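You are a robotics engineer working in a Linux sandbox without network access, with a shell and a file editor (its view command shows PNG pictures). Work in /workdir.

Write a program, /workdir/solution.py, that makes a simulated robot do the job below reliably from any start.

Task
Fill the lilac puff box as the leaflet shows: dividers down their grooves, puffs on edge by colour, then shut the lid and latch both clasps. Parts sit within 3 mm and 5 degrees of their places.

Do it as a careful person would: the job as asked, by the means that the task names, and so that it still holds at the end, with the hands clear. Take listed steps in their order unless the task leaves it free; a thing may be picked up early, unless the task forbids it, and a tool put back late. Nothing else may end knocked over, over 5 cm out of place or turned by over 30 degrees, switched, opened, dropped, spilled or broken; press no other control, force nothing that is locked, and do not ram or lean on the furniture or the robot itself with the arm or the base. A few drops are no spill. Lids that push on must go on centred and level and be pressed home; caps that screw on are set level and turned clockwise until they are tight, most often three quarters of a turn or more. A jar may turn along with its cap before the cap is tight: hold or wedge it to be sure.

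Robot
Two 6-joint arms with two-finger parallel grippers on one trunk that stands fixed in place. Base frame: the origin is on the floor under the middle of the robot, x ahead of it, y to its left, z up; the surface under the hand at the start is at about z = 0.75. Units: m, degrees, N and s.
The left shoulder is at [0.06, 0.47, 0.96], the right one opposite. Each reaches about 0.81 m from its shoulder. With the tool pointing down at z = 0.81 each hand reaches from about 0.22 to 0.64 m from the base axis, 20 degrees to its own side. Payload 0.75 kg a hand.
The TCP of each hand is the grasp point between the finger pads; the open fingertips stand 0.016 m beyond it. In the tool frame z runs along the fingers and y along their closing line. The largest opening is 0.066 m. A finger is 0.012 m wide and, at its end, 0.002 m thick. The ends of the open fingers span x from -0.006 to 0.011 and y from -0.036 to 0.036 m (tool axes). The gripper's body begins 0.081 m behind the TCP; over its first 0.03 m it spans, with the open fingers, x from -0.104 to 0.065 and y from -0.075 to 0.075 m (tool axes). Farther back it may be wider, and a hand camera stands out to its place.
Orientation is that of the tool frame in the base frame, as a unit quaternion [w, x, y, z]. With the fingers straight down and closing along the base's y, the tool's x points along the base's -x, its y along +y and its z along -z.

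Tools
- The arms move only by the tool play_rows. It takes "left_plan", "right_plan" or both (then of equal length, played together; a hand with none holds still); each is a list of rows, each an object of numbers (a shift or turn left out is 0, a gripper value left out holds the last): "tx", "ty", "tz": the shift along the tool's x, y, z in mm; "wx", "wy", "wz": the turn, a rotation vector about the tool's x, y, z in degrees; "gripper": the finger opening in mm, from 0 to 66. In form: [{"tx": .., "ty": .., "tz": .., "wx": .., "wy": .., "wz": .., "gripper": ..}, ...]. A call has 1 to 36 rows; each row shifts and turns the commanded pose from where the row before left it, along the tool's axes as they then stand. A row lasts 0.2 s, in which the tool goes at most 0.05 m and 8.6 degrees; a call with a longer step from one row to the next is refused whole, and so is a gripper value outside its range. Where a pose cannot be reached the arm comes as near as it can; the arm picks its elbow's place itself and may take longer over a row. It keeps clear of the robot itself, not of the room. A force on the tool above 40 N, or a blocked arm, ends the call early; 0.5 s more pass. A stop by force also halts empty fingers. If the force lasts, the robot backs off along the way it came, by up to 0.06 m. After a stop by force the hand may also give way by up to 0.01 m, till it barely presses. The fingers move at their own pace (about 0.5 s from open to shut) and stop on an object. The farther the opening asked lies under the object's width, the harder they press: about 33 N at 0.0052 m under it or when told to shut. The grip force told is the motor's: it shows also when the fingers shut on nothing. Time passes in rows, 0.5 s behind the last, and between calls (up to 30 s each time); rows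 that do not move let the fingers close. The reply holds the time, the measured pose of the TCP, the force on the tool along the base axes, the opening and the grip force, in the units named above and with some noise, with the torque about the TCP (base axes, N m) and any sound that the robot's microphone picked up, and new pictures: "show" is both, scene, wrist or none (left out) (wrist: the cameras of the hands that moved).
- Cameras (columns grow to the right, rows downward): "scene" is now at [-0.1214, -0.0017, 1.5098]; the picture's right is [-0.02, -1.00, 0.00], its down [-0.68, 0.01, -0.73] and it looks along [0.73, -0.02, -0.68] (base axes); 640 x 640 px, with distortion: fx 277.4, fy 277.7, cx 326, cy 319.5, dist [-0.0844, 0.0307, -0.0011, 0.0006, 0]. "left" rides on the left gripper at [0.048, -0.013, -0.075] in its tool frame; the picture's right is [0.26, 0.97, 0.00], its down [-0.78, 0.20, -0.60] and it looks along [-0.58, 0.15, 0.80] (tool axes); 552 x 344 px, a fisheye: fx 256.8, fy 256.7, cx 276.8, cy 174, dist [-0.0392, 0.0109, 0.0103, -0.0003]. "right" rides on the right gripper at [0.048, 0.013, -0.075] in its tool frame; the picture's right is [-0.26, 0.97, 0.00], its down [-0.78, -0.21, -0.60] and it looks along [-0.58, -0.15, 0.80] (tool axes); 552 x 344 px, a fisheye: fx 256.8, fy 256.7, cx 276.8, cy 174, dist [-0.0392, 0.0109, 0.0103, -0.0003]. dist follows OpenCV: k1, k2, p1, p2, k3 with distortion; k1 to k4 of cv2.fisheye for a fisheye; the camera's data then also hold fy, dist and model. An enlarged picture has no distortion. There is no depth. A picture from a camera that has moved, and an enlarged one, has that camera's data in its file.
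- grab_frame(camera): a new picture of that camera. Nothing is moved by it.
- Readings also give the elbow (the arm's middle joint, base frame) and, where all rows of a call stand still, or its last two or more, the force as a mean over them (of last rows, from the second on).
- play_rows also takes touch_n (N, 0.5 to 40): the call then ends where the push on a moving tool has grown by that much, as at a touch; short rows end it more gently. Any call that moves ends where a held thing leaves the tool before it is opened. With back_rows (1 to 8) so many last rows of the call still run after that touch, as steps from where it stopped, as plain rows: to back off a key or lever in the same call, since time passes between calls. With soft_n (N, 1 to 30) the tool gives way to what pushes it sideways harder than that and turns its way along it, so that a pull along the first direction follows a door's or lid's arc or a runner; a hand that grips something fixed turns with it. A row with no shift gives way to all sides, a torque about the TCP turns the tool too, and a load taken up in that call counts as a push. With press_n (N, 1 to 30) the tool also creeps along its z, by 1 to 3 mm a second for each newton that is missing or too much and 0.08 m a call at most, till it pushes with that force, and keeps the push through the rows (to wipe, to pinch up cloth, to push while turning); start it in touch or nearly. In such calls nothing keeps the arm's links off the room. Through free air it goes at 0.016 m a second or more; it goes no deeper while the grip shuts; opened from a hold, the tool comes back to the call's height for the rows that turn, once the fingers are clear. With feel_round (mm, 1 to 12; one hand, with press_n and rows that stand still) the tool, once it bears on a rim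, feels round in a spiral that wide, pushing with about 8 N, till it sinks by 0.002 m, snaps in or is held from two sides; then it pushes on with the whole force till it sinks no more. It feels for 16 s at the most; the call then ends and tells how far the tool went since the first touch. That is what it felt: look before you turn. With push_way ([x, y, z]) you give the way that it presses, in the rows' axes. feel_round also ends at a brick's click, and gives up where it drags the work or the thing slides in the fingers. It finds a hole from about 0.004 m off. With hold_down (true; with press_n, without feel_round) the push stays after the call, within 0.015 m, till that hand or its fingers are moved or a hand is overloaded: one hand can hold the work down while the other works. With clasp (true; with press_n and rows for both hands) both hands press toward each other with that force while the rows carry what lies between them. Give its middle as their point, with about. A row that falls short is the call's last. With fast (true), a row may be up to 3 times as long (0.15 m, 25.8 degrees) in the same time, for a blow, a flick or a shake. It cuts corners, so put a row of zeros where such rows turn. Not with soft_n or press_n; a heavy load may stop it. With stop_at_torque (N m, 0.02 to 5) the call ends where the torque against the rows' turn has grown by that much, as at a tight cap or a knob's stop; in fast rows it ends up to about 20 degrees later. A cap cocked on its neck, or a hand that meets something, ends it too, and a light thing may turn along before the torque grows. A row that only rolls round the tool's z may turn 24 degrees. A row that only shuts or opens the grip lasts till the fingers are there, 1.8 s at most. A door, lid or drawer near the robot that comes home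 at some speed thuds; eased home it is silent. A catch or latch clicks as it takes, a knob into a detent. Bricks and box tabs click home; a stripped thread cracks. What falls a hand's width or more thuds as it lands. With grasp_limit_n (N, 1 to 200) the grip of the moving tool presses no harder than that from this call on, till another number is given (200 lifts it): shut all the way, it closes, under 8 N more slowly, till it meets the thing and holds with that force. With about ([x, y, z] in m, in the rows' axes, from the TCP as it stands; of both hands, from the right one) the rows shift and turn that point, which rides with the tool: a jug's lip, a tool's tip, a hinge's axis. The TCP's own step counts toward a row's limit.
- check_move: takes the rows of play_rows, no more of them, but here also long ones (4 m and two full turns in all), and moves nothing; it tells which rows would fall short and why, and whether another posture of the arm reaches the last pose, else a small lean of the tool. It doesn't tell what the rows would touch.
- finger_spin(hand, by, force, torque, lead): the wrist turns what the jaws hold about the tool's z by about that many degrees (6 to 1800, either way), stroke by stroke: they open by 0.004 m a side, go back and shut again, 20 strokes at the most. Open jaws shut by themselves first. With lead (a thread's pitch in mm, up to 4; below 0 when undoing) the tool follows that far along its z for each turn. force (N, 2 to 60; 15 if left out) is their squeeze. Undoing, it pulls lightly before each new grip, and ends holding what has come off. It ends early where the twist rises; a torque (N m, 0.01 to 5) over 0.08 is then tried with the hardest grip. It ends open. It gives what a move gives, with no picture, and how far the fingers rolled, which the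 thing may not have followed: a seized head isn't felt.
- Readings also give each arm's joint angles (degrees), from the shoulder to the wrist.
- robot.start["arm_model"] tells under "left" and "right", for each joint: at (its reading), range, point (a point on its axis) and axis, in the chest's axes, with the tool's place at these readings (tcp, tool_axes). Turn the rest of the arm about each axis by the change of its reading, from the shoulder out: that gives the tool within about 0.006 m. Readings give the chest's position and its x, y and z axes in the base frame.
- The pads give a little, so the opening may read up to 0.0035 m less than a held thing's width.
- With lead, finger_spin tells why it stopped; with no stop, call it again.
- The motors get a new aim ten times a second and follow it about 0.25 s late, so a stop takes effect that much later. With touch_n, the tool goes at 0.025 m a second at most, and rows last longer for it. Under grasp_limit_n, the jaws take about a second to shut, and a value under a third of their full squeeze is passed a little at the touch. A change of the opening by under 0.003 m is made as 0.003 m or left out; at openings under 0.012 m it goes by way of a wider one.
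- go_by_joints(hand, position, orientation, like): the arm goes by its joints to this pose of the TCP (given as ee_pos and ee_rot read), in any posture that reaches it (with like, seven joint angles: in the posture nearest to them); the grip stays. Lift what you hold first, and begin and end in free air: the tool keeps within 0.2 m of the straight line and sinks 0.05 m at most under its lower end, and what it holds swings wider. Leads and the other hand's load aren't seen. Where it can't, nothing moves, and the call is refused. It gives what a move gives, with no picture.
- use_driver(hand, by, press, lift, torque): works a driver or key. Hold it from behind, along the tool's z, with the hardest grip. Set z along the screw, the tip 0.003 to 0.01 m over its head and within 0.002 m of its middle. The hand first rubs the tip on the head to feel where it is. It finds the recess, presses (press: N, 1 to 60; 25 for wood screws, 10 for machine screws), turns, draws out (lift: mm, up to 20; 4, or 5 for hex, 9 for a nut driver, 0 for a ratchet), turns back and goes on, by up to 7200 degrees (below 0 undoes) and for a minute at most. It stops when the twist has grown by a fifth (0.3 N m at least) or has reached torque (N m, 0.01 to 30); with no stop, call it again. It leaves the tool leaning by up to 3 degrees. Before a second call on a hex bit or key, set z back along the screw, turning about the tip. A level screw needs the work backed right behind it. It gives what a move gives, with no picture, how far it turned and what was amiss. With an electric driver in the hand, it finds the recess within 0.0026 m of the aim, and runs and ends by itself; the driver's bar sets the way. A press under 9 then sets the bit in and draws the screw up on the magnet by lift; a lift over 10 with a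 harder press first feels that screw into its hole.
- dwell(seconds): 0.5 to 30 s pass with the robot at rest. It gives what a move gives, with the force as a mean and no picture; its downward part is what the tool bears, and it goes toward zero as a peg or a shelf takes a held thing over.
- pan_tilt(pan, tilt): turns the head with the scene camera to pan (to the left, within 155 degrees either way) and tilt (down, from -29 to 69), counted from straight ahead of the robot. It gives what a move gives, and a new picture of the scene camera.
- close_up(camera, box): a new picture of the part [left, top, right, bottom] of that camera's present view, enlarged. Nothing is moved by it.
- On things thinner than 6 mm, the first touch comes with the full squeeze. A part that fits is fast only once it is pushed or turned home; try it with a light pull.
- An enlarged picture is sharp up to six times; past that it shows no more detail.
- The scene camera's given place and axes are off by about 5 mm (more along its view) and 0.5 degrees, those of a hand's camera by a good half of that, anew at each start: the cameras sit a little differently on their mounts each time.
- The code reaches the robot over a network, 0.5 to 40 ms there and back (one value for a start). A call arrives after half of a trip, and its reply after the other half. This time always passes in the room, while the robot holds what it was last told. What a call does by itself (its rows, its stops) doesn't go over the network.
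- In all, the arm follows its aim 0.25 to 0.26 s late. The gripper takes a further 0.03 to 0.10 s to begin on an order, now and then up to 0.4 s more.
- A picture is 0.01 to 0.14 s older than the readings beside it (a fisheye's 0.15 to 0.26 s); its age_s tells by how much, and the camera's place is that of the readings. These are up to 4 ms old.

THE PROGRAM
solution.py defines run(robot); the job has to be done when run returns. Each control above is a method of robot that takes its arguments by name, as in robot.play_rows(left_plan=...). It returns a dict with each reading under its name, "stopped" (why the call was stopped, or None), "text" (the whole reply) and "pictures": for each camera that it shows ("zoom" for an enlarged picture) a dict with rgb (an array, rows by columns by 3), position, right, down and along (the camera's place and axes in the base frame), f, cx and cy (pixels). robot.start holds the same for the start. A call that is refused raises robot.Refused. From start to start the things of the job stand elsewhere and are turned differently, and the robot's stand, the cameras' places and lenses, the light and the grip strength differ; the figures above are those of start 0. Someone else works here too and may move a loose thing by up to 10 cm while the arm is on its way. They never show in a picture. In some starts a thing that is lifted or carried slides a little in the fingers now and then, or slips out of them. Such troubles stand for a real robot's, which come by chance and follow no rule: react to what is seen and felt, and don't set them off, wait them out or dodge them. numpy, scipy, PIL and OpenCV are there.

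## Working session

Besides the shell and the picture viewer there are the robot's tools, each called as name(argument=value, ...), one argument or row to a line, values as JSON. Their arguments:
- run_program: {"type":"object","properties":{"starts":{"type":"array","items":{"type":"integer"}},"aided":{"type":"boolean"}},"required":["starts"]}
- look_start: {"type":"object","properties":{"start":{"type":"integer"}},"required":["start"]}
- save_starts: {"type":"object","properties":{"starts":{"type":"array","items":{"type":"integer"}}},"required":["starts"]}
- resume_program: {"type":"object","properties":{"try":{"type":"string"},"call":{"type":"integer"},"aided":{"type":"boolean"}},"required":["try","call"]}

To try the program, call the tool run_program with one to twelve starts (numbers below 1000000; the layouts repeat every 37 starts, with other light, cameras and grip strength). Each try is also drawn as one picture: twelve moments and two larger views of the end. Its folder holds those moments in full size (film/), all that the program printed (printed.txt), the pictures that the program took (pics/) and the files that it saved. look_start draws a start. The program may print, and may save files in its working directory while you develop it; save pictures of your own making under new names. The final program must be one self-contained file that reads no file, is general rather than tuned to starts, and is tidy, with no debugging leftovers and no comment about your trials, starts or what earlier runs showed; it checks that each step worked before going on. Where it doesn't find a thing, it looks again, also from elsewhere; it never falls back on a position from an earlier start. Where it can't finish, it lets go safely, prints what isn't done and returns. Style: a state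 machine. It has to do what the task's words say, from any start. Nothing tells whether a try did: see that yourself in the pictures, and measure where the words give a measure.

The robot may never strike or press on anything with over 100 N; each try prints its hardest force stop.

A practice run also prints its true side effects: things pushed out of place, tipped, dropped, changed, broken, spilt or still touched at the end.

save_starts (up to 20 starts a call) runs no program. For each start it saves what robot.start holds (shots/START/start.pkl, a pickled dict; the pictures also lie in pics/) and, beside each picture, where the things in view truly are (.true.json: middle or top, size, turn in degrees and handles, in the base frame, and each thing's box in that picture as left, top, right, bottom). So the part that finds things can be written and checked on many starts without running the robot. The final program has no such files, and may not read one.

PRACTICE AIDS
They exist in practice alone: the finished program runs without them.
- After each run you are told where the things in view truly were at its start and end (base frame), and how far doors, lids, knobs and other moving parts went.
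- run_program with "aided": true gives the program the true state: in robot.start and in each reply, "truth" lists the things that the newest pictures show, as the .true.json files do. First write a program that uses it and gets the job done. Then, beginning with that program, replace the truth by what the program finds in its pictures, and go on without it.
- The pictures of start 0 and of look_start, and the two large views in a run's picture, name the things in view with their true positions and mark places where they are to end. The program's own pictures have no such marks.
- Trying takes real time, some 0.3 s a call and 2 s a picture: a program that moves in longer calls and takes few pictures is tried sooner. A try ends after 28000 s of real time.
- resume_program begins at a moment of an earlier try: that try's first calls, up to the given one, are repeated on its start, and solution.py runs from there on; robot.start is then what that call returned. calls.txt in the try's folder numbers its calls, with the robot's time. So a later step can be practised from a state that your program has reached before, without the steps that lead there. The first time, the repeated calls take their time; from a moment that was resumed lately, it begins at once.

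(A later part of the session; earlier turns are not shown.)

run_program(
  starts=[0,1,2,5,8,10,13,14,18,26,27,35],
  aided=true,
)

```text
start 0: the program ran to its end; ended at 843 s after 579 calls; force stops 0; side effects: none; picture: runs/030_start0/film.png
truly, at the start (base frame, m): lilac puff box middle [0.388, 0.049, 0.779], turned -95.0 degrees; divider middle [0.305, 0.407, 0.785], turned -95.0 degrees; divider middle [0.302, 0.369, 0.785], turned -95.0 degrees; divider middle [0.299, 0.331, 0.785], turned -95.0 degrees; divider middle [0.295, 0.293, 0.785], turned -95.0 degrees; divider middle [0.292, 0.255, 0.785], turned -95.0 degrees; brown cushion puff middle [0.38, -0.189, 0.785], turned 18.0 degrees; brown cushion puff middle [0.504, -0.313, 0.785], turned 18.0 degrees; purple cushion puff middle [0.336, -0.312, 0.785], turned 18.0 degrees; purple cushion puff middle [0.473, -0.214, 0.785], turned 18.0 degrees; pink cushion puff middle [0.428, -0.338, 0.785], turned 18.0 degrees; pink cushion puff middle [0.304, -0.213, 0.785], turned 18.0 degrees; yellow cushion puff middle [0.396, -0.238, 0.785], turned 18.0 degrees; yellow cushion puff middle [0.488, -0.264, 0.785], turned 18.0 degrees; green cushion puff middle [0.32, -0.263, 0.785], turned 18.0 degrees; green cushion puff middle [0.412, -0.288, 0.785], turned 18.0 degrees
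truly, at the end (base frame, m): lilac puff box middle [0.392, 0.046, 0.779], turned -99.0 degrees; divider middle [0.409, 0.131, 0.781], turned -99.0 degrees; divider middle [0.402, 0.089, 0.781], turned -99.0 degrees; divider middle [0.395, 0.045, 0.781], turned -99.0 degrees; divider middle [0.387, 0.002, 0.781], turned -99.0 degrees; divider middle [0.38, -0.041, 0.781], turned -99.0 degrees; brown cushion puff middle [0.411, 0.145, 0.781], turned -9.0 degrees; brown cushion puff middle [0.414, 0.164, 0.781], turned -10.0 degrees; purple cushion puff middle [0.404, 0.103, 0.781], turned -10.0 degrees; purple cushion puff middle [0.407, 0.12, 0.781], turned -9.0 degrees; pink cushion puff middle [0.399, 0.075, 0.781], turned -10.0 degrees; pink cushion puff middle [0.397, 0.059, 0.781], turned -10.0 degrees; yellow cushion puff middle [0.393, 0.032, 0.781], turned -9.0 degrees; yellow cushion puff middle [0.39, 0.015, 0.781], turned -9.0 degrees; green cushion puff middle [0.385, -0.013, 0.781], turned -9.0 degrees; green cushion puff middle [0.382, -0.029, 0.781], turned -9.0 degrees
Trouble: the brown puff has left the fingers
Trouble: DROP [-0.8 99.8 59.8] [0.1 0.2 0. ] base [394.1 148.3 809.8] [ 0.1  0.2 -5.7]
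CORRECT 4 [ 2.3  0.2 -0.1] [ 0.5  0.  -0.2]
Done: the box is filled, shut and latched.
Done score: n 15 worst P8 2.1 P0 1.4 D0 1.2 yaw 1

start 1: the program ran to its end; ended at 1112 s after 792 calls; force stops 0; side effects: none; picture: runs/030_start1/film.png
truly, at the start (base frame, m): lilac puff box middle [0.455, 0.049, 0.779], turned -87.0 degrees; divider middle [0.386, 0.462, 0.785], turned -63.0 degrees; divider middle [0.403, 0.428, 0.785], turned -63.0 degrees; divider middle [0.42, 0.394, 0.785], turned -63.0 degrees; divider middle [0.437, 0.361, 0.785], turned -63.0 degrees; divider middle [0.455, 0.327, 0.785], turned -63.0 degrees; brown cushion puff middle [0.408, -0.179, 0.785], turned 5.0 degrees; brown cushion puff middle [0.501, -0.327, 0.785], turned 5.0 degrees; purple cushion puff middle [0.337, -0.289, 0.785], turned 5.0 degrees; purple cushion puff middle [0.492, -0.224, 0.785], turned 5.0 degrees; pink cushion puff middle [0.421, -0.334, 0.785], turned 5.0 degrees; pink cushion puff middle [0.328, -0.186, 0.785], turned 5.0 degrees; yellow cushion puff middle [0.412, -0.231, 0.785], turned 5.0 degrees; yellow cushion puff middle [0.496, -0.276, 0.785], turned 5.0 degrees; green cushion puff middle [0.333, -0.237, 0.785], turned 5.0 degrees; green cushion puff middle [0.417, -0.282, 0.785], turned 5.0 degrees
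truly, at the end (base frame, m): lilac puff box middle [0.462, 0.049, 0.779], turned -90.0 degrees; divider middle [0.465, 0.136, 0.781], turned -90.0 degrees; divider middle [0.465, 0.092, 0.781], turned -90.0 degrees; divider middle [0.464, 0.048, 0.781], turned -90.0 degrees; divider middle [0.464, 0.005, 0.781], turned -90.0 degrees; divider middle [0.464, -0.038, 0.781], turned -90.0 degrees; brown cushion puff middle [0.464, 0.15, 0.781], turned -1.0 degrees; brown cushion puff middle [0.464, 0.167, 0.781], turned 0.0 degrees; purple cushion puff middle [0.465, 0.105, 0.781], turned -1.0 degrees; purple cushion puff middle [0.465, 0.124, 0.781], turned 0.0 degrees; pink cushion puff middle [0.464, 0.08, 0.781], turned 0.0 degrees; pink cushion puff middle [0.465, 0.062, 0.781], turned -1.0 degrees; yellow cushion puff middle [0.464, 0.017, 0.781], turned -1.0 degrees; yellow cushion puff middle [0.464, 0.034, 0.781], turned -1.0 degrees; green cushion puff middle [0.464, -0.008, 0.781], turned 0.0 degrees; green cushion puff middle [0.464, -0.027, 0.781], turned 0.0 degrees
CORRECT 8 [-0.4 -2.4 -0.9] [ 0.5 -0.  -0.2]
CORRECT 8 [ 1.1  2.  -0.2] [-0.5 -0.   0.3]
Done: the box is filled, shut and latched.
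Done score: n 15 worst P6 1.6 D4 1.3 P0 1.2 yaw 1

start 2: the program ran to its end; ended at 168 s after 109 calls; force stops 0; side effects: none; picture: runs/030_start2/film.png
truly, at the start (base frame, m): lilac puff box middle [0.406, 0.065, 0.779], turned -95.0 degrees; divider middle [0.465, 0.418, 0.785], turned -80.0 degrees; divider middle [0.471, 0.381, 0.785], turned -80.0 degrees; divider middle [0.478, 0.343, 0.785], turned -80.0 degrees; divider middle [0.484, 0.306, 0.785], turned -80.0 degrees; divider middle [0.491, 0.268, 0.785], turned -80.0 degrees; brown cushion puff middle [0.353, -0.143, 0.785], turned -8.0 degrees; brown cushion puff middle [0.411, -0.309, 0.785], turned -8.0 degrees; purple cushion puff middle [0.259, -0.235, 0.785], turned -8.0 degrees; purple cushion puff middle [0.425, -0.206, 0.785], turned -8.0 degrees; pink cushion puff middle [0.331, -0.298, 0.785], turned -8.0 degrees; pink cushion puff middle [0.274, -0.132, 0.785], turned -8.0 degrees; yellow cushion puff middle [0.346, -0.195, 0.785], turned -8.0 degrees; yellow cushion puff middle [0.418, -0.257, 0.785], turned -8.0 degrees; green cushion puff middle [0.267, -0.183, 0.785], turned -8.0 degrees; green cushion puff middle [0.339, -0.246, 0.785], turned -8.0 degrees
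truly, at the end (base frame, m): lilac puff box middle [0.455, 0.125, 0.81], turned -76.0 degrees; divider middle [0.466, 0.448, 0.785], turned -84.0 degrees; divider middle [0.47, 0.411, 0.785], turned -84.0 degrees; divider middle [0.474, 0.373, 0.785], turned -84.0 degrees; divider middle [0.479, 0.335, 0.785], turned -84.0 degrees; divider middle [0.522, 0.282, 0.775], turned -84.0 degrees; brown cushion puff middle [0.353, -0.143, 0.785], turned -8.0 degrees; brown cushion puff middle [0.411, -0.309, 0.785], turned -8.0 degrees; purple cushion puff middle [0.259, -0.235, 0.785], turned -8.0 degrees; purple cushion puff middle [0.425, -0.206, 0.785], turned -8.0 degrees; pink cushion puff middle [0.331, -0.298, 0.785], turned -8.0 degrees; pink cushion puff middle [0.274, -0.132, 0.785], turned -8.0 degrees; yellow cushion puff middle [0.346, -0.195, 0.785], turned -8.0 degrees; yellow cushion puff middle [0.418, -0.257, 0.785], turned -8.0 degrees; green cushion puff middle [0.267, -0.183, 0.785], turned -8.0 degrees; green cushion puff middle [0.339, -0.246, 0.785], turned -8.0 degrees
Giving up: setting in divider 4 has failed 8 times
Not done: 5 dividers to set in, 12 puffs to set in place, 1 lid to shut, 2 clasps to latch
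Done score: n 15 worst P1 533.2 P3 455.0 P5 453.3 yaw 22

start 5: the program ran to its end; ended at 1016 s after 706 calls; force stops 0; side effects: none; picture: runs/030_start5/film.png
truly, at the start (base frame, m): lilac puff box middle [0.463, 0.121, 0.779], turned -76.0 degrees; divider middle [0.437, 0.494, 0.785], turned -71.0 degrees; divider middle [0.45, 0.458, 0.785], turned -71.0 degrees; divider middle [0.462, 0.423, 0.785], turned -71.0 degrees; divider middle [0.475, 0.387, 0.785], turned -71.0 degrees; divider middle [0.488, 0.351, 0.785], turned -71.0 degrees; brown cushion puff middle [0.385, -0.106, 0.785], turned 13.0 degrees; brown cushion puff middle [0.498, -0.24, 0.785], turned 13.0 degrees; purple cushion puff middle [0.331, -0.225, 0.785], turned 13.0 degrees; purple cushion puff middle [0.475, -0.138, 0.785], turned 13.0 degrees; pink cushion puff middle [0.42, -0.258, 0.785], turned 13.0 degrees; pink cushion puff middle [0.307, -0.124, 0.785], turned 13.0 degrees; yellow cushion puff middle [0.397, -0.157, 0.785], turned 13.0 degrees; yellow cushion puff middle [0.486, -0.189, 0.785], turned 13.0 degrees; green cushion puff middle [0.319, -0.175, 0.785], turned 13.0 degrees; green cushion puff middle [0.409, -0.207, 0.785], turned 13.0 degrees
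truly, at the end (base frame, m): lilac puff box middle [0.469, 0.108, 0.779], turned -79.0 degrees; divider middle [0.456, 0.194, 0.781], turned -79.0 degrees; divider middle [0.463, 0.151, 0.781], turned -79.0 degrees; divider middle [0.472, 0.108, 0.781], turned -79.0 degrees; divider middle [0.479, 0.066, 0.781], turned -79.0 degrees; divider middle [0.488, 0.022, 0.781], turned -79.0 degrees; brown cushion puff middle [0.451, 0.208, 0.781], turned 10.0 degrees; brown cushion puff middle [0.448, 0.225, 0.781], turned 10.0 degrees; purple cushion puff middle [0.46, 0.164, 0.781], turned 11.0 degrees; purple cushion puff middle [0.456, 0.183, 0.781], turned 11.0 degrees; pink cushion puff middle [0.466, 0.14, 0.781], turned 11.0 degrees; pink cushion puff middle [0.469, 0.121, 0.781], turned 10.0 degrees; yellow cushion puff middle [0.476, 0.077, 0.781], turned 10.0 degrees; yellow cushion puff middle [0.472, 0.095, 0.781], turned 11.0 degrees; green cushion puff middle [0.483, 0.034, 0.781], turned 10.0 degrees; green cushion puff middle [0.481, 0.051, 0.781], turned 10.0 degrees
CORRECT 7 [ 2.8  0.8 -0.1] [1.6 0.  0.4]
Done: the box is filled, shut and latched.
Done score: n 15 worst P9 2.1 P2 1.9 P1 1.7 yaw 1

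start 8: the program ran to its end; ended at 208 s after 141 calls; force stops 1, the hardest at 40 N; side effects: pb divider4 is still touched; picture: runs/030_start8/film.png
truly, at the start (base frame, m): lilac puff box middle [0.377, 0.058, 0.779], turned -78.0 degrees; divider middle [0.372, 0.454, 0.785], turned -114.0 degrees; divider middle [0.357, 0.419, 0.785], turned -114.0 degrees; divider middle [0.341, 0.385, 0.785], turned -114.0 degrees; divider middle [0.326, 0.35, 0.785], turned -114.0 degrees; divider middle [0.311, 0.315, 0.785], turned -114.0 degrees; brown cushion puff middle [0.341, -0.198, 0.785], turned 3.0 degrees; brown cushion puff middle [0.429, -0.349, 0.785], turned 3.0 degrees; purple cushion puff middle [0.266, -0.305, 0.785], turned 3.0 degrees; purple cushion puff middle [0.424, -0.246, 0.785], turned 3.0 degrees; pink cushion puff middle [0.349, -0.353, 0.785], turned 3.0 degrees; pink cushion puff middle [0.261, -0.202, 0.785], turned 3.0 degrees; yellow cushion puff middle [0.344, -0.249, 0.785], turned 3.0 degrees; yellow cushion puff middle [0.426, -0.297, 0.785], turned 3.0 degrees; green cushion puff middle [0.264, -0.253, 0.785], turned 3.0 degrees; green cushion puff middle [0.346, -0.301, 0.785], turned 3.0 degrees
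truly, at the end (base frame, m): lilac puff box middle [0.396, 0.07, 0.779], turned -78.0 degrees; divider middle [0.372, 0.454, 0.785], turned -114.0 degrees; divider middle [0.356, 0.419, 0.785], turned -114.0 degrees; divider middle [0.341, 0.385, 0.785], turned -114.0 degrees; divider middle [0.326, 0.35, 0.785], turned -114.0 degrees; divider middle [0.304, -0.397, 0.99], turned -90.0 degrees; brown cushion puff middle [0.341, -0.196, 0.785], turned 2.0 degrees; brown cushion puff middle [0.428, -0.349, 0.785], turned 3.0 degrees; purple cushion puff middle [0.266, -0.304, 0.785], turned 3.0 degrees; purple cushion puff middle [0.423, -0.245, 0.785], turned 2.0 degrees; pink cushion puff middle [0.348, -0.352, 0.785], turned 3.0 degrees; pink cushion puff middle [0.261, -0.19, 0.786], turned -78.0 degrees; yellow cushion puff middle [0.343, -0.248, 0.785], turned 3.0 degrees; yellow cushion puff middle [0.426, -0.297, 0.785], turned 3.0 degrees; green cushion puff middle [0.264, -0.252, 0.785], turned 3.0 degrees; green cushion puff middle [0.346, -0.3, 0.785], turned 3.0 degrees
Giving up: setting in divider 4 has failed 8 times
Not done: 5 dividers to set in, 12 puffs to set in place, 1 lid to shut, 2 clasps to latch
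Done score: n 15 worst P1 520.9 D4 449.2 P3 446.9 yaw 36

start 10: the program ran to its end; ended at 219 s after 141 calls; force stops 0; side effects: none; picture: runs/030_start10/film.png
truly, at the start (base frame, m): lilac puff box middle [0.471, -0.008, 0.779], turned -100.0 degrees; divider middle [0.43, 0.356, 0.785], turned -97.0 degrees; divider middle [0.426, 0.318, 0.785], turned -97.0 degrees; divider middle [0.421, 0.28, 0.785], turned -97.0 degrees; divider middle [0.417, 0.243, 0.785], turned -97.0 degrees; divider middle [0.412, 0.205, 0.785], turned -97.0 degrees; brown cushion puff middle [0.381, -0.271, 0.785], turned 10.0 degrees; brown cushion puff middle [0.487, -0.411, 0.785], turned 10.0 degrees; purple cushion puff middle [0.32, -0.388, 0.785], turned 10.0 degrees; purple cushion puff middle [0.469, -0.308, 0.785], turned 10.0 degrees; pink cushion puff middle [0.408, -0.425, 0.785], turned 10.0 degrees; pink cushion puff middle [0.302, -0.285, 0.785], turned 10.0 degrees; yellow cushion puff middle [0.39, -0.322, 0.785], turned 10.0 degrees; yellow cushion puff middle [0.478, -0.36, 0.785], turned 10.0 degrees; green cushion puff middle [0.311, -0.336, 0.785], turned 10.0 degrees; green cushion puff middle [0.399, -0.374, 0.785], turned 10.0 degrees
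truly, at the end (base frame, m): lilac puff box middle [0.462, -0.004, 0.779], turned -102.0 degrees; divider middle [0.431, 0.357, 0.785], turned -97.0 degrees; divider middle [0.426, 0.319, 0.785], turned -97.0 degrees; divider middle [0.421, 0.281, 0.785], turned -97.0 degrees; divider middle [0.423, 0.204, 0.794], turned -97.0 degrees; divider middle [0.447, -0.09, 0.781], turned -102.0 degrees; brown cushion puff middle [0.381, -0.271, 0.785], turned 10.0 degrees; brown cushion puff middle [0.487, -0.411, 0.785], turned 10.0 degrees; purple cushion puff middle [0.32, -0.388, 0.785], turned 10.0 degrees; purple cushion puff middle [0.469, -0.308, 0.785], turned 10.0 degrees; pink cushion puff middle [0.408, -0.425, 0.785], turned 10.0 degrees; pink cushion puff middle [0.302, -0.285, 0.785], turned 10.0 degrees; yellow cushion puff middle [0.39, -0.322, 0.785], turned 10.0 degrees; yellow cushion puff middle [0.478, -0.36, 0.785], turned 10.0 degrees; green cushion puff middle [0.311, -0.336, 0.785], turned 10.0 degrees; green cushion puff middle [0.399, -0.374, 0.785], turned 10.0 degrees
Trouble: the box is not where it was
Trouble: the box is not where it was
Giving up: setting in divider 3 has failed 8 times
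Not done: 4 dividers to set in, 12 puffs to set in place, 1 lid to shut, 2 clasps to latch
Done score: n 15 worst P1 505.6 P3 466.4 P5 437.5 yaw 22

start 13: the program ran to its end; ended at 802 s after 560 calls; force stops 1, the hardest at 40 N; side effects: none; picture: runs/030_start13/film.png
truly, at the start (base frame, m): lilac puff box middle [0.269, 0.054, 0.779], turned -80.0 degrees; divider middle [0.378, 0.47, 0.785], turned -91.0 degrees; divider middle [0.377, 0.432, 0.785], turned -91.0 degrees; divider middle [0.376, 0.394, 0.785], turned -91.0 degrees; divider middle [0.376, 0.356, 0.785], turned -91.0 degrees; divider middle [0.375, 0.318, 0.785], turned -91.0 degrees; brown cushion puff middle [0.368, -0.144, 0.785], turned -4.0 degrees; brown cushion puff middle [0.437, -0.306, 0.785], turned -4.0 degrees; purple cushion puff middle [0.281, -0.243, 0.785], turned -4.0 degrees; purple cushion puff middle [0.444, -0.202, 0.785], turned -4.0 degrees; pink cushion puff middle [0.357, -0.3, 0.785], turned -4.0 degrees; pink cushion puff middle [0.288, -0.139, 0.785], turned -4.0 degrees; yellow cushion puff middle [0.364, -0.196, 0.785], turned -4.0 degrees; yellow cushion puff middle [0.44, -0.254, 0.785], turned -4.0 degrees; green cushion puff middle [0.284, -0.191, 0.785], turned -4.0 degrees; green cushion puff middle [0.36, -0.248, 0.785], turned -4.0 degrees
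truly, at the end (base frame, m): lilac puff box middle [0.314, 0.089, 0.779], turned -77.0 degrees; divider middle [0.297, 0.175, 0.781], turned -77.0 degrees; divider middle [0.307, 0.133, 0.781], turned -77.0 degrees; divider middle [0.317, 0.09, 0.781], turned -77.0 degrees; divider middle [0.327, 0.047, 0.781], turned -77.0 degrees; divider middle [0.337, 0.005, 0.781], turned -77.0 degrees; brown cushion puff middle [0.291, 0.189, 0.781], turned 13.0 degrees; brown cushion puff middle [0.289, 0.206, 0.781], turned 13.0 degrees; purple cushion puff middle [0.303, 0.145, 0.781], turned 13.0 degrees; purple cushion puff middle [0.297, 0.163, 0.781], turned 13.0 degrees; pink cushion puff middle [0.414, -0.093, 0.762], turned 119.0 degrees; pink cushion puff middle [0.309, 0.119, 0.781], turned 13.0 degrees; yellow cushion puff middle [0.318, 0.076, 0.781], turned 13.0 degrees; yellow cushion puff middle [0.323, 0.06, 0.781], turned 13.0 degrees; green cushion puff middle [0.328, 0.033, 0.781], turned 13.0 degrees; green cushion puff middle [0.331, 0.015, 0.781], turned 13.0 degrees
ROOM [31.3 -3.   0. ] [ 0.   0.  -0.4] 26.777424146602776 10.572218949156348
Trouble: the pink puff has left the fingers
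Trouble: DROP [  52.9 -139.6  120.5] [-1.3  2.2 -5.3] base [386.4 -65.6 870.5] [-1.5  2.1  5.1]
Done: the box is filled, shut and latched.
Done score: n 15 worst P5 220.8 P9 3.1 P1 2.4 yaw 16

start 14: the program ran to its end; ended at 1010 s after 675 calls; force stops 0; side effects: none; picture: runs/030_start14/film.png
truly, at the start (base frame, m): lilac puff box middle [0.491, 0.094, 0.779], turned -77.0 degrees; divider middle [0.484, 0.466, 0.785], turned -64.0 degrees; divider middle [0.501, 0.432, 0.785], turned -64.0 degrees; divider middle [0.518, 0.398, 0.785], turned -64.0 degrees; divider middle [0.535, 0.364, 0.785], turned -64.0 degrees; divider middle [0.551, 0.33, 0.785], turned -64.0 degrees; brown cushion puff middle [0.425, -0.115, 0.785], turned 4.0 degrees; brown cushion puff middle [0.516, -0.265, 0.785], turned 4.0 degrees; purple cushion puff middle [0.353, -0.224, 0.785], turned 4.0 degrees; purple cushion puff middle [0.509, -0.161, 0.785], turned 4.0 degrees; pink cushion puff middle [0.436, -0.271, 0.785], turned 4.0 degrees; pink cushion puff middle [0.345, -0.121, 0.785], turned 4.0 degrees; yellow cushion puff middle [0.429, -0.167, 0.785], turned 4.0 degrees; yellow cushion puff middle [0.512, -0.213, 0.785], turned 4.0 degrees; green cushion puff middle [0.349, -0.172, 0.785], turned 4.0 degrees; green cushion puff middle [0.432, -0.219, 0.785], turned 4.0 degrees
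truly, at the end (base frame, m): lilac puff box middle [0.498, 0.091, 0.779], turned -82.0 degrees; divider middle [0.487, 0.178, 0.781], turned -82.0 degrees; divider middle [0.493, 0.134, 0.781], turned -82.0 degrees; divider middle [0.5, 0.091, 0.781], turned -82.0 degrees; divider middle [0.506, 0.048, 0.781], turned -82.0 degrees; divider middle [0.512, 0.005, 0.781], turned -82.0 degrees; brown cushion puff middle [0.484, 0.191, 0.781], turned 8.0 degrees; brown cushion puff middle [0.481, 0.209, 0.781], turned 8.0 degrees; purple cushion puff middle [0.491, 0.149, 0.781], turned 8.0 degrees; purple cushion puff middle [0.489, 0.165, 0.781], turned 8.0 degrees; pink cushion puff middle [0.495, 0.122, 0.781], turned 8.0 degrees; pink cushion puff middle [0.498, 0.105, 0.781], turned 8.0 degrees; yellow cushion puff middle [0.505, 0.06, 0.781], turned 8.0 degrees; yellow cushion puff middle [0.501, 0.078, 0.781], turned 9.0 degrees; green cushion puff middle [0.51, 0.016, 0.781], turned 9.0 degrees; green cushion puff middle [0.506, 0.035, 0.781], turned 8.0 degrees
Done: the box is filled, shut and latched.
Done score: n 15 worst P8 2.2 P0 1.8 P9 1.4 yaw 1

start 18: the program ran to its end; ended at 1037 s after 737 calls; force stops 0; side effects: none; picture: runs/030_start18/film.png
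truly, at the start (base frame, m): lilac puff box middle [0.318, 0.045, 0.779], turned -64.0 degrees; divider middle [0.359, 0.423, 0.785], turned -68.0 degrees; divider middle [0.373, 0.388, 0.785], turned -68.0 degrees; divider middle [0.388, 0.353, 0.785], turned -68.0 degrees; divider middle [0.402, 0.318, 0.785], turned -68.0 degrees; divider middle [0.416, 0.282, 0.785], turned -68.0 degrees; brown cushion puff middle [0.368, -0.183, 0.785], turned -15.0 degrees; brown cushion puff middle [0.405, -0.355, 0.785], turned -15.0 degrees; purple cushion puff middle [0.264, -0.263, 0.785], turned -15.0 degrees; purple cushion puff middle [0.432, -0.254, 0.785], turned -15.0 degrees; pink cushion puff middle [0.328, -0.334, 0.785], turned -15.0 degrees; pink cushion puff middle [0.291, -0.162, 0.785], turned -15.0 degrees; yellow cushion puff middle [0.355, -0.233, 0.785], turned -15.0 degrees; yellow cushion puff middle [0.418, -0.304, 0.785], turned -15.0 degrees; green cushion puff middle [0.277, -0.213, 0.785], turned -15.0 degrees; green cushion puff middle [0.341, -0.284, 0.785], turned -15.0 degrees
truly, at the end (base frame, m): lilac puff box middle [0.331, 0.103, 0.779], turned -63.0 degrees; divider middle [0.293, 0.182, 0.781], turned -63.0 degrees; divider middle [0.313, 0.143, 0.781], turned -63.0 degrees; divider middle [0.333, 0.104, 0.781], turned -62.0 degrees; divider middle [0.354, 0.065, 0.781], turned -63.0 degrees; divider middle [0.374, 0.027, 0.781], turned -63.0 degrees; brown cushion puff middle [0.285, 0.195, 0.781], turned 28.0 degrees; brown cushion puff middle [0.275, 0.208, 0.781], turned 28.0 degrees; purple cushion puff middle [0.297, 0.171, 0.781], turned 28.0 degrees; purple cushion puff middle [0.306, 0.156, 0.781], turned 29.0 degrees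; pink cushion puff middle [0.327, 0.114, 0.781], turned 29.0 degrees; pink cushion puff middle [0.318, 0.131, 0.781], turned 28.0 degrees; yellow cushion puff middle [0.339, 0.091, 0.781], turned 28.0 degrees; yellow cushion puff middle [0.348, 0.076, 0.781], turned 28.0 degrees; green cushion puff middle [0.359, 0.051, 0.781], turned 27.0 degrees; green cushion puff middle [0.366, 0.035, 0.781], turned 28.0 degrees
CORRECT 1 [ 0.  -2.5 -0.3] [-1.  -0.  -0.1]
CORRECT 4 [ 1.9 -1.   0.4] [0.6 0.  0.3]
CORRECT 4 [ 1.8  0.9 -0.1] [-0.7 -0.   0.6]
Done: the box is filled, shut and latched.
Done score: n 15 worst P9 3.3 P0 3.2 P8 2.4 yaw 1

start 26: the program ran to its end; ended at 781 s after 555 calls; force stops 0; side effects: none; picture: runs/030_start26/film.png
truly, at the start (base frame, m): lilac puff box middle [0.352, -0.03, 0.779], turned -76.0 degrees; divider middle [0.432, 0.37, 0.785], turned -88.0 degrees; divider middle [0.433, 0.332, 0.785], turned -88.0 degrees; divider middle [0.434, 0.294, 0.785], turned -88.0 degrees; divider middle [0.435, 0.256, 0.785], turned -88.0 degrees; divider middle [0.436, 0.218, 0.785], turned -88.0 degrees; brown cushion puff middle [0.353, -0.267, 0.785], turned 21.0 degrees; brown cushion puff middle [0.483, -0.385, 0.785], turned 21.0 degrees; purple cushion puff middle [0.315, -0.393, 0.785], turned 21.0 degrees; purple cushion puff middle [0.446, -0.287, 0.785], turned 21.0 degrees; pink cushion puff middle [0.408, -0.413, 0.785], turned 21.0 degrees; pink cushion puff middle [0.278, -0.295, 0.785], turned 21.0 degrees; yellow cushion puff middle [0.371, -0.316, 0.785], turned 21.0 degrees; yellow cushion puff middle [0.465, -0.336, 0.785], turned 21.0 degrees; green cushion puff middle [0.297, -0.344, 0.785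], turned 21.0 degrees; green cushion puff middle [0.39, -0.364, 0.785], turned 21.0 degrees
truly, at the end (base frame, m): lilac puff box middle [0.358, -0.027, 0.779], turned -73.0 degrees; divider middle [0.336, 0.058, 0.781], turned -73.0 degrees; divider middle [0.347, 0.015, 0.781], turned -73.0 degrees; divider middle [0.36, -0.026, 0.781], turned -73.0 degrees; divider middle [0.372, -0.068, 0.781], turned -73.0 degrees; divider middle [0.385, -0.11, 0.781], turned -73.0 degrees; brown cushion puff middle [0.324, 0.087, 0.781], turned 17.0 degrees; brown cushion puff middle [0.329, 0.071, 0.781], turned 17.0 degrees; purple cushion puff middle [0.338, 0.046, 0.781], turned 17.0 degrees; purple cushion puff middle [0.342, 0.03, 0.781], turned 17.0 degrees; pink cushion puff middle [0.355, -0.014, 0.781], turned 17.0 degrees; pink cushion puff middle [0.351, 0.002, 0.781], turned 17.0 degrees; yellow cushion puff middle [0.363, -0.039, 0.781], turned 17.0 degrees; yellow cushion puff middle [0.369, -0.056, 0.781], turned 17.0 degrees; green cushion puff middle [0.377, -0.082, 0.781], turned 17.0 degrees; green cushion puff middle [0.38, -0.099, 0.781], turned 17.0 degrees
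Done: the box is filled, shut and latched.
Done score: n 15 worst P0 2.6 P1 2.5 P3 2.4 yaw 1

start 27: the program ran to its end; ended at 233 s after 151 calls; force stops 0; side effects: none; picture: runs/030_start27/film.png
truly, at the start (base frame, m): lilac puff box middle [0.479, 0.048, 0.779], turned -67.0 degrees; divider middle [0.508, 0.426, 0.785], turned -96.0 degrees; divider middle [0.503, 0.388, 0.785], turned -96.0 degrees; divider middle [0.499, 0.351, 0.785], turned -96.0 degrees; divider middle [0.495, 0.313, 0.785], turned -96.0 degrees; divider middle [0.491, 0.275, 0.785], turned -96.0 degrees; brown cushion puff middle [0.461, -0.193, 0.785], turned -9.0 degrees; brown cushion puff middle [0.515, -0.359, 0.785], turned -9.0 degrees; purple cushion puff middle [0.365, -0.283, 0.785], turned -9.0 degrees; purple cushion puff middle [0.532, -0.257, 0.785], turned -9.0 degrees; pink cushion puff middle [0.436, -0.347, 0.785], turned -9.0 degrees; pink cushion puff middle [0.382, -0.18, 0.785], turned -9.0 degrees; yellow cushion puff middle [0.453, -0.244, 0.785], turned -9.0 degrees; yellow cushion puff middle [0.523, -0.308, 0.785], turned -9.0 degrees; green cushion puff middle [0.374, -0.232, 0.785], turned -9.0 degrees; green cushion puff middle [0.444, -0.296, 0.785], turned -9.0 degrees
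truly, at the end (base frame, m): lilac puff box middle [0.43, 0.112, 0.779], turned -70.0 degrees; divider middle [0.508, 0.433, 0.785], turned -99.0 degrees; divider middle [0.503, 0.396, 0.785], turned -99.0 degrees; divider middle [0.497, 0.358, 0.785], turned -99.0 degrees; divider middle [0.594, 0.307, 0.756], turned -9.0 degrees; divider middle [0.461, 0.031, 0.781], turned -71.0 degrees; brown cushion puff middle [0.461, -0.193, 0.785], turned -9.0 degrees; brown cushion puff middle [0.515, -0.359, 0.785], turned -9.0 degrees; purple cushion puff middle [0.365, -0.283, 0.785], turned -9.0 degrees; purple cushion puff middle [0.532, -0.257, 0.785], turned -9.0 degrees; pink cushion puff middle [0.436, -0.347, 0.785], turned -9.0 degrees; pink cushion puff middle [0.382, -0.18, 0.785], turned -9.0 degrees; yellow cushion puff middle [0.453, -0.244, 0.785], turned -9.0 degrees; yellow cushion puff middle [0.523, -0.308, 0.785], turned -9.0 degrees; green cushion puff middle [0.374, -0.232, 0.785], turned -9.0 degrees; green cushion puff middle [0.444, -0.296, 0.785], turned -9.0 degrees
Trouble: the left arm cannot reach [0.5  0.07 0.88]
Giving up: setting in divider 2 has failed 8 times
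Not done: 4 dividers to set in, 12 puffs to set in place, 1 lid to shut, 2 clasps to latch
Done score: n 15 worst P1 578.9 P5 472.2 P3 452.0 yaw 29

start 35: the program ran to its end; ended at 1057 s after 706 calls; force stops 0; side effects: none; picture: runs/030_start35/film.png
truly, at the start (base frame, m): lilac puff box middle [0.411, -0.036, 0.779], turned -89.0 degrees; divider middle [0.441, 0.333, 0.785], turned -127.0 degrees; divider middle [0.418, 0.303, 0.785], turned -127.0 degrees; divider middle [0.395, 0.272, 0.785], turned -127.0 degrees; divider middle [0.373, 0.242, 0.785], turned -127.0 degrees; divider middle [0.35, 0.212, 0.785], turned -127.0 degrees; brown cushion puff middle [0.344, -0.244, 0.785], turned 3.0 degrees; brown cushion puff middle [0.431, -0.396, 0.785], turned 3.0 degrees; purple cushion puff middle [0.268, -0.351, 0.785], turned 3.0 degrees; purple cushion puff middle [0.426, -0.292, 0.785], turned 3.0 degrees; pink cushion puff middle [0.351, -0.4, 0.785], turned 3.0 degrees; pink cushion puff middle [0.264, -0.247, 0.785], turned 3.0 degrees; yellow cushion puff middle [0.346, -0.296, 0.785], turned 3.0 degrees; yellow cushion puff middle [0.428, -0.344, 0.785], turned 3.0 degrees; green cushion puff middle [0.266, -0.299, 0.785], turned 3.0 degrees; green cushion puff middle [0.348, -0.348, 0.785], turned 3.0 degrees
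truly, at the end (base frame, m): lilac puff box middle [0.446, -0.077, 0.779], turned -95.0 degrees; divider middle [0.456, 0.009, 0.781], turned -95.0 degrees; divider middle [0.452, -0.034, 0.781], turned -95.0 degrees; divider middle [0.448, -0.078, 0.781], turned -95.0 degrees; divider middle [0.444, -0.121, 0.781], turned -95.0 degrees; divider middle [0.44, -0.165, 0.781], turned -95.0 degrees; brown cushion puff middle [0.453, 0.023, 0.781], turned -6.0 degrees; brown cushion puff middle [0.454, 0.041, 0.781], turned -5.0 degrees; purple cushion puff middle [0.451, -0.003, 0.781], turned -5.0 degrees; purple cushion puff middle [0.45, -0.021, 0.781], turned -5.0 degrees; pink cushion puff middle [0.448, -0.066, 0.781], turned -5.0 degrees; pink cushion puff middle [0.45, -0.048, 0.781], turned -5.0 degrees; yellow cushion puff middle [0.447, -0.092, 0.781], turned -5.0 degrees; yellow cushion puff middle [0.445, -0.109, 0.781], turned -5.0 degrees; green cushion puff middle [0.441, -0.136, 0.781], turned -6.0 degrees; green cushion puff middle [0.441, -0.152, 0.781], turned -5.0 degrees
CORRECT 2 [-1.9  1.3  0.1] [-0.3 -0.  -0.1]
CORRECT 4 [-0.8 -1.9  0.4] [-0.7  0.   0.3]
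CORRECT 4 [0.9 2.5 0.8] [ 0.1 -0.   0.3]
Giving up: latching clasp 0 has failed 5 times
Not done: 2 clasps to latch
Done score: n 15 worst P0 4.9 P1 4.3 P2 3.9 yaw 1
```

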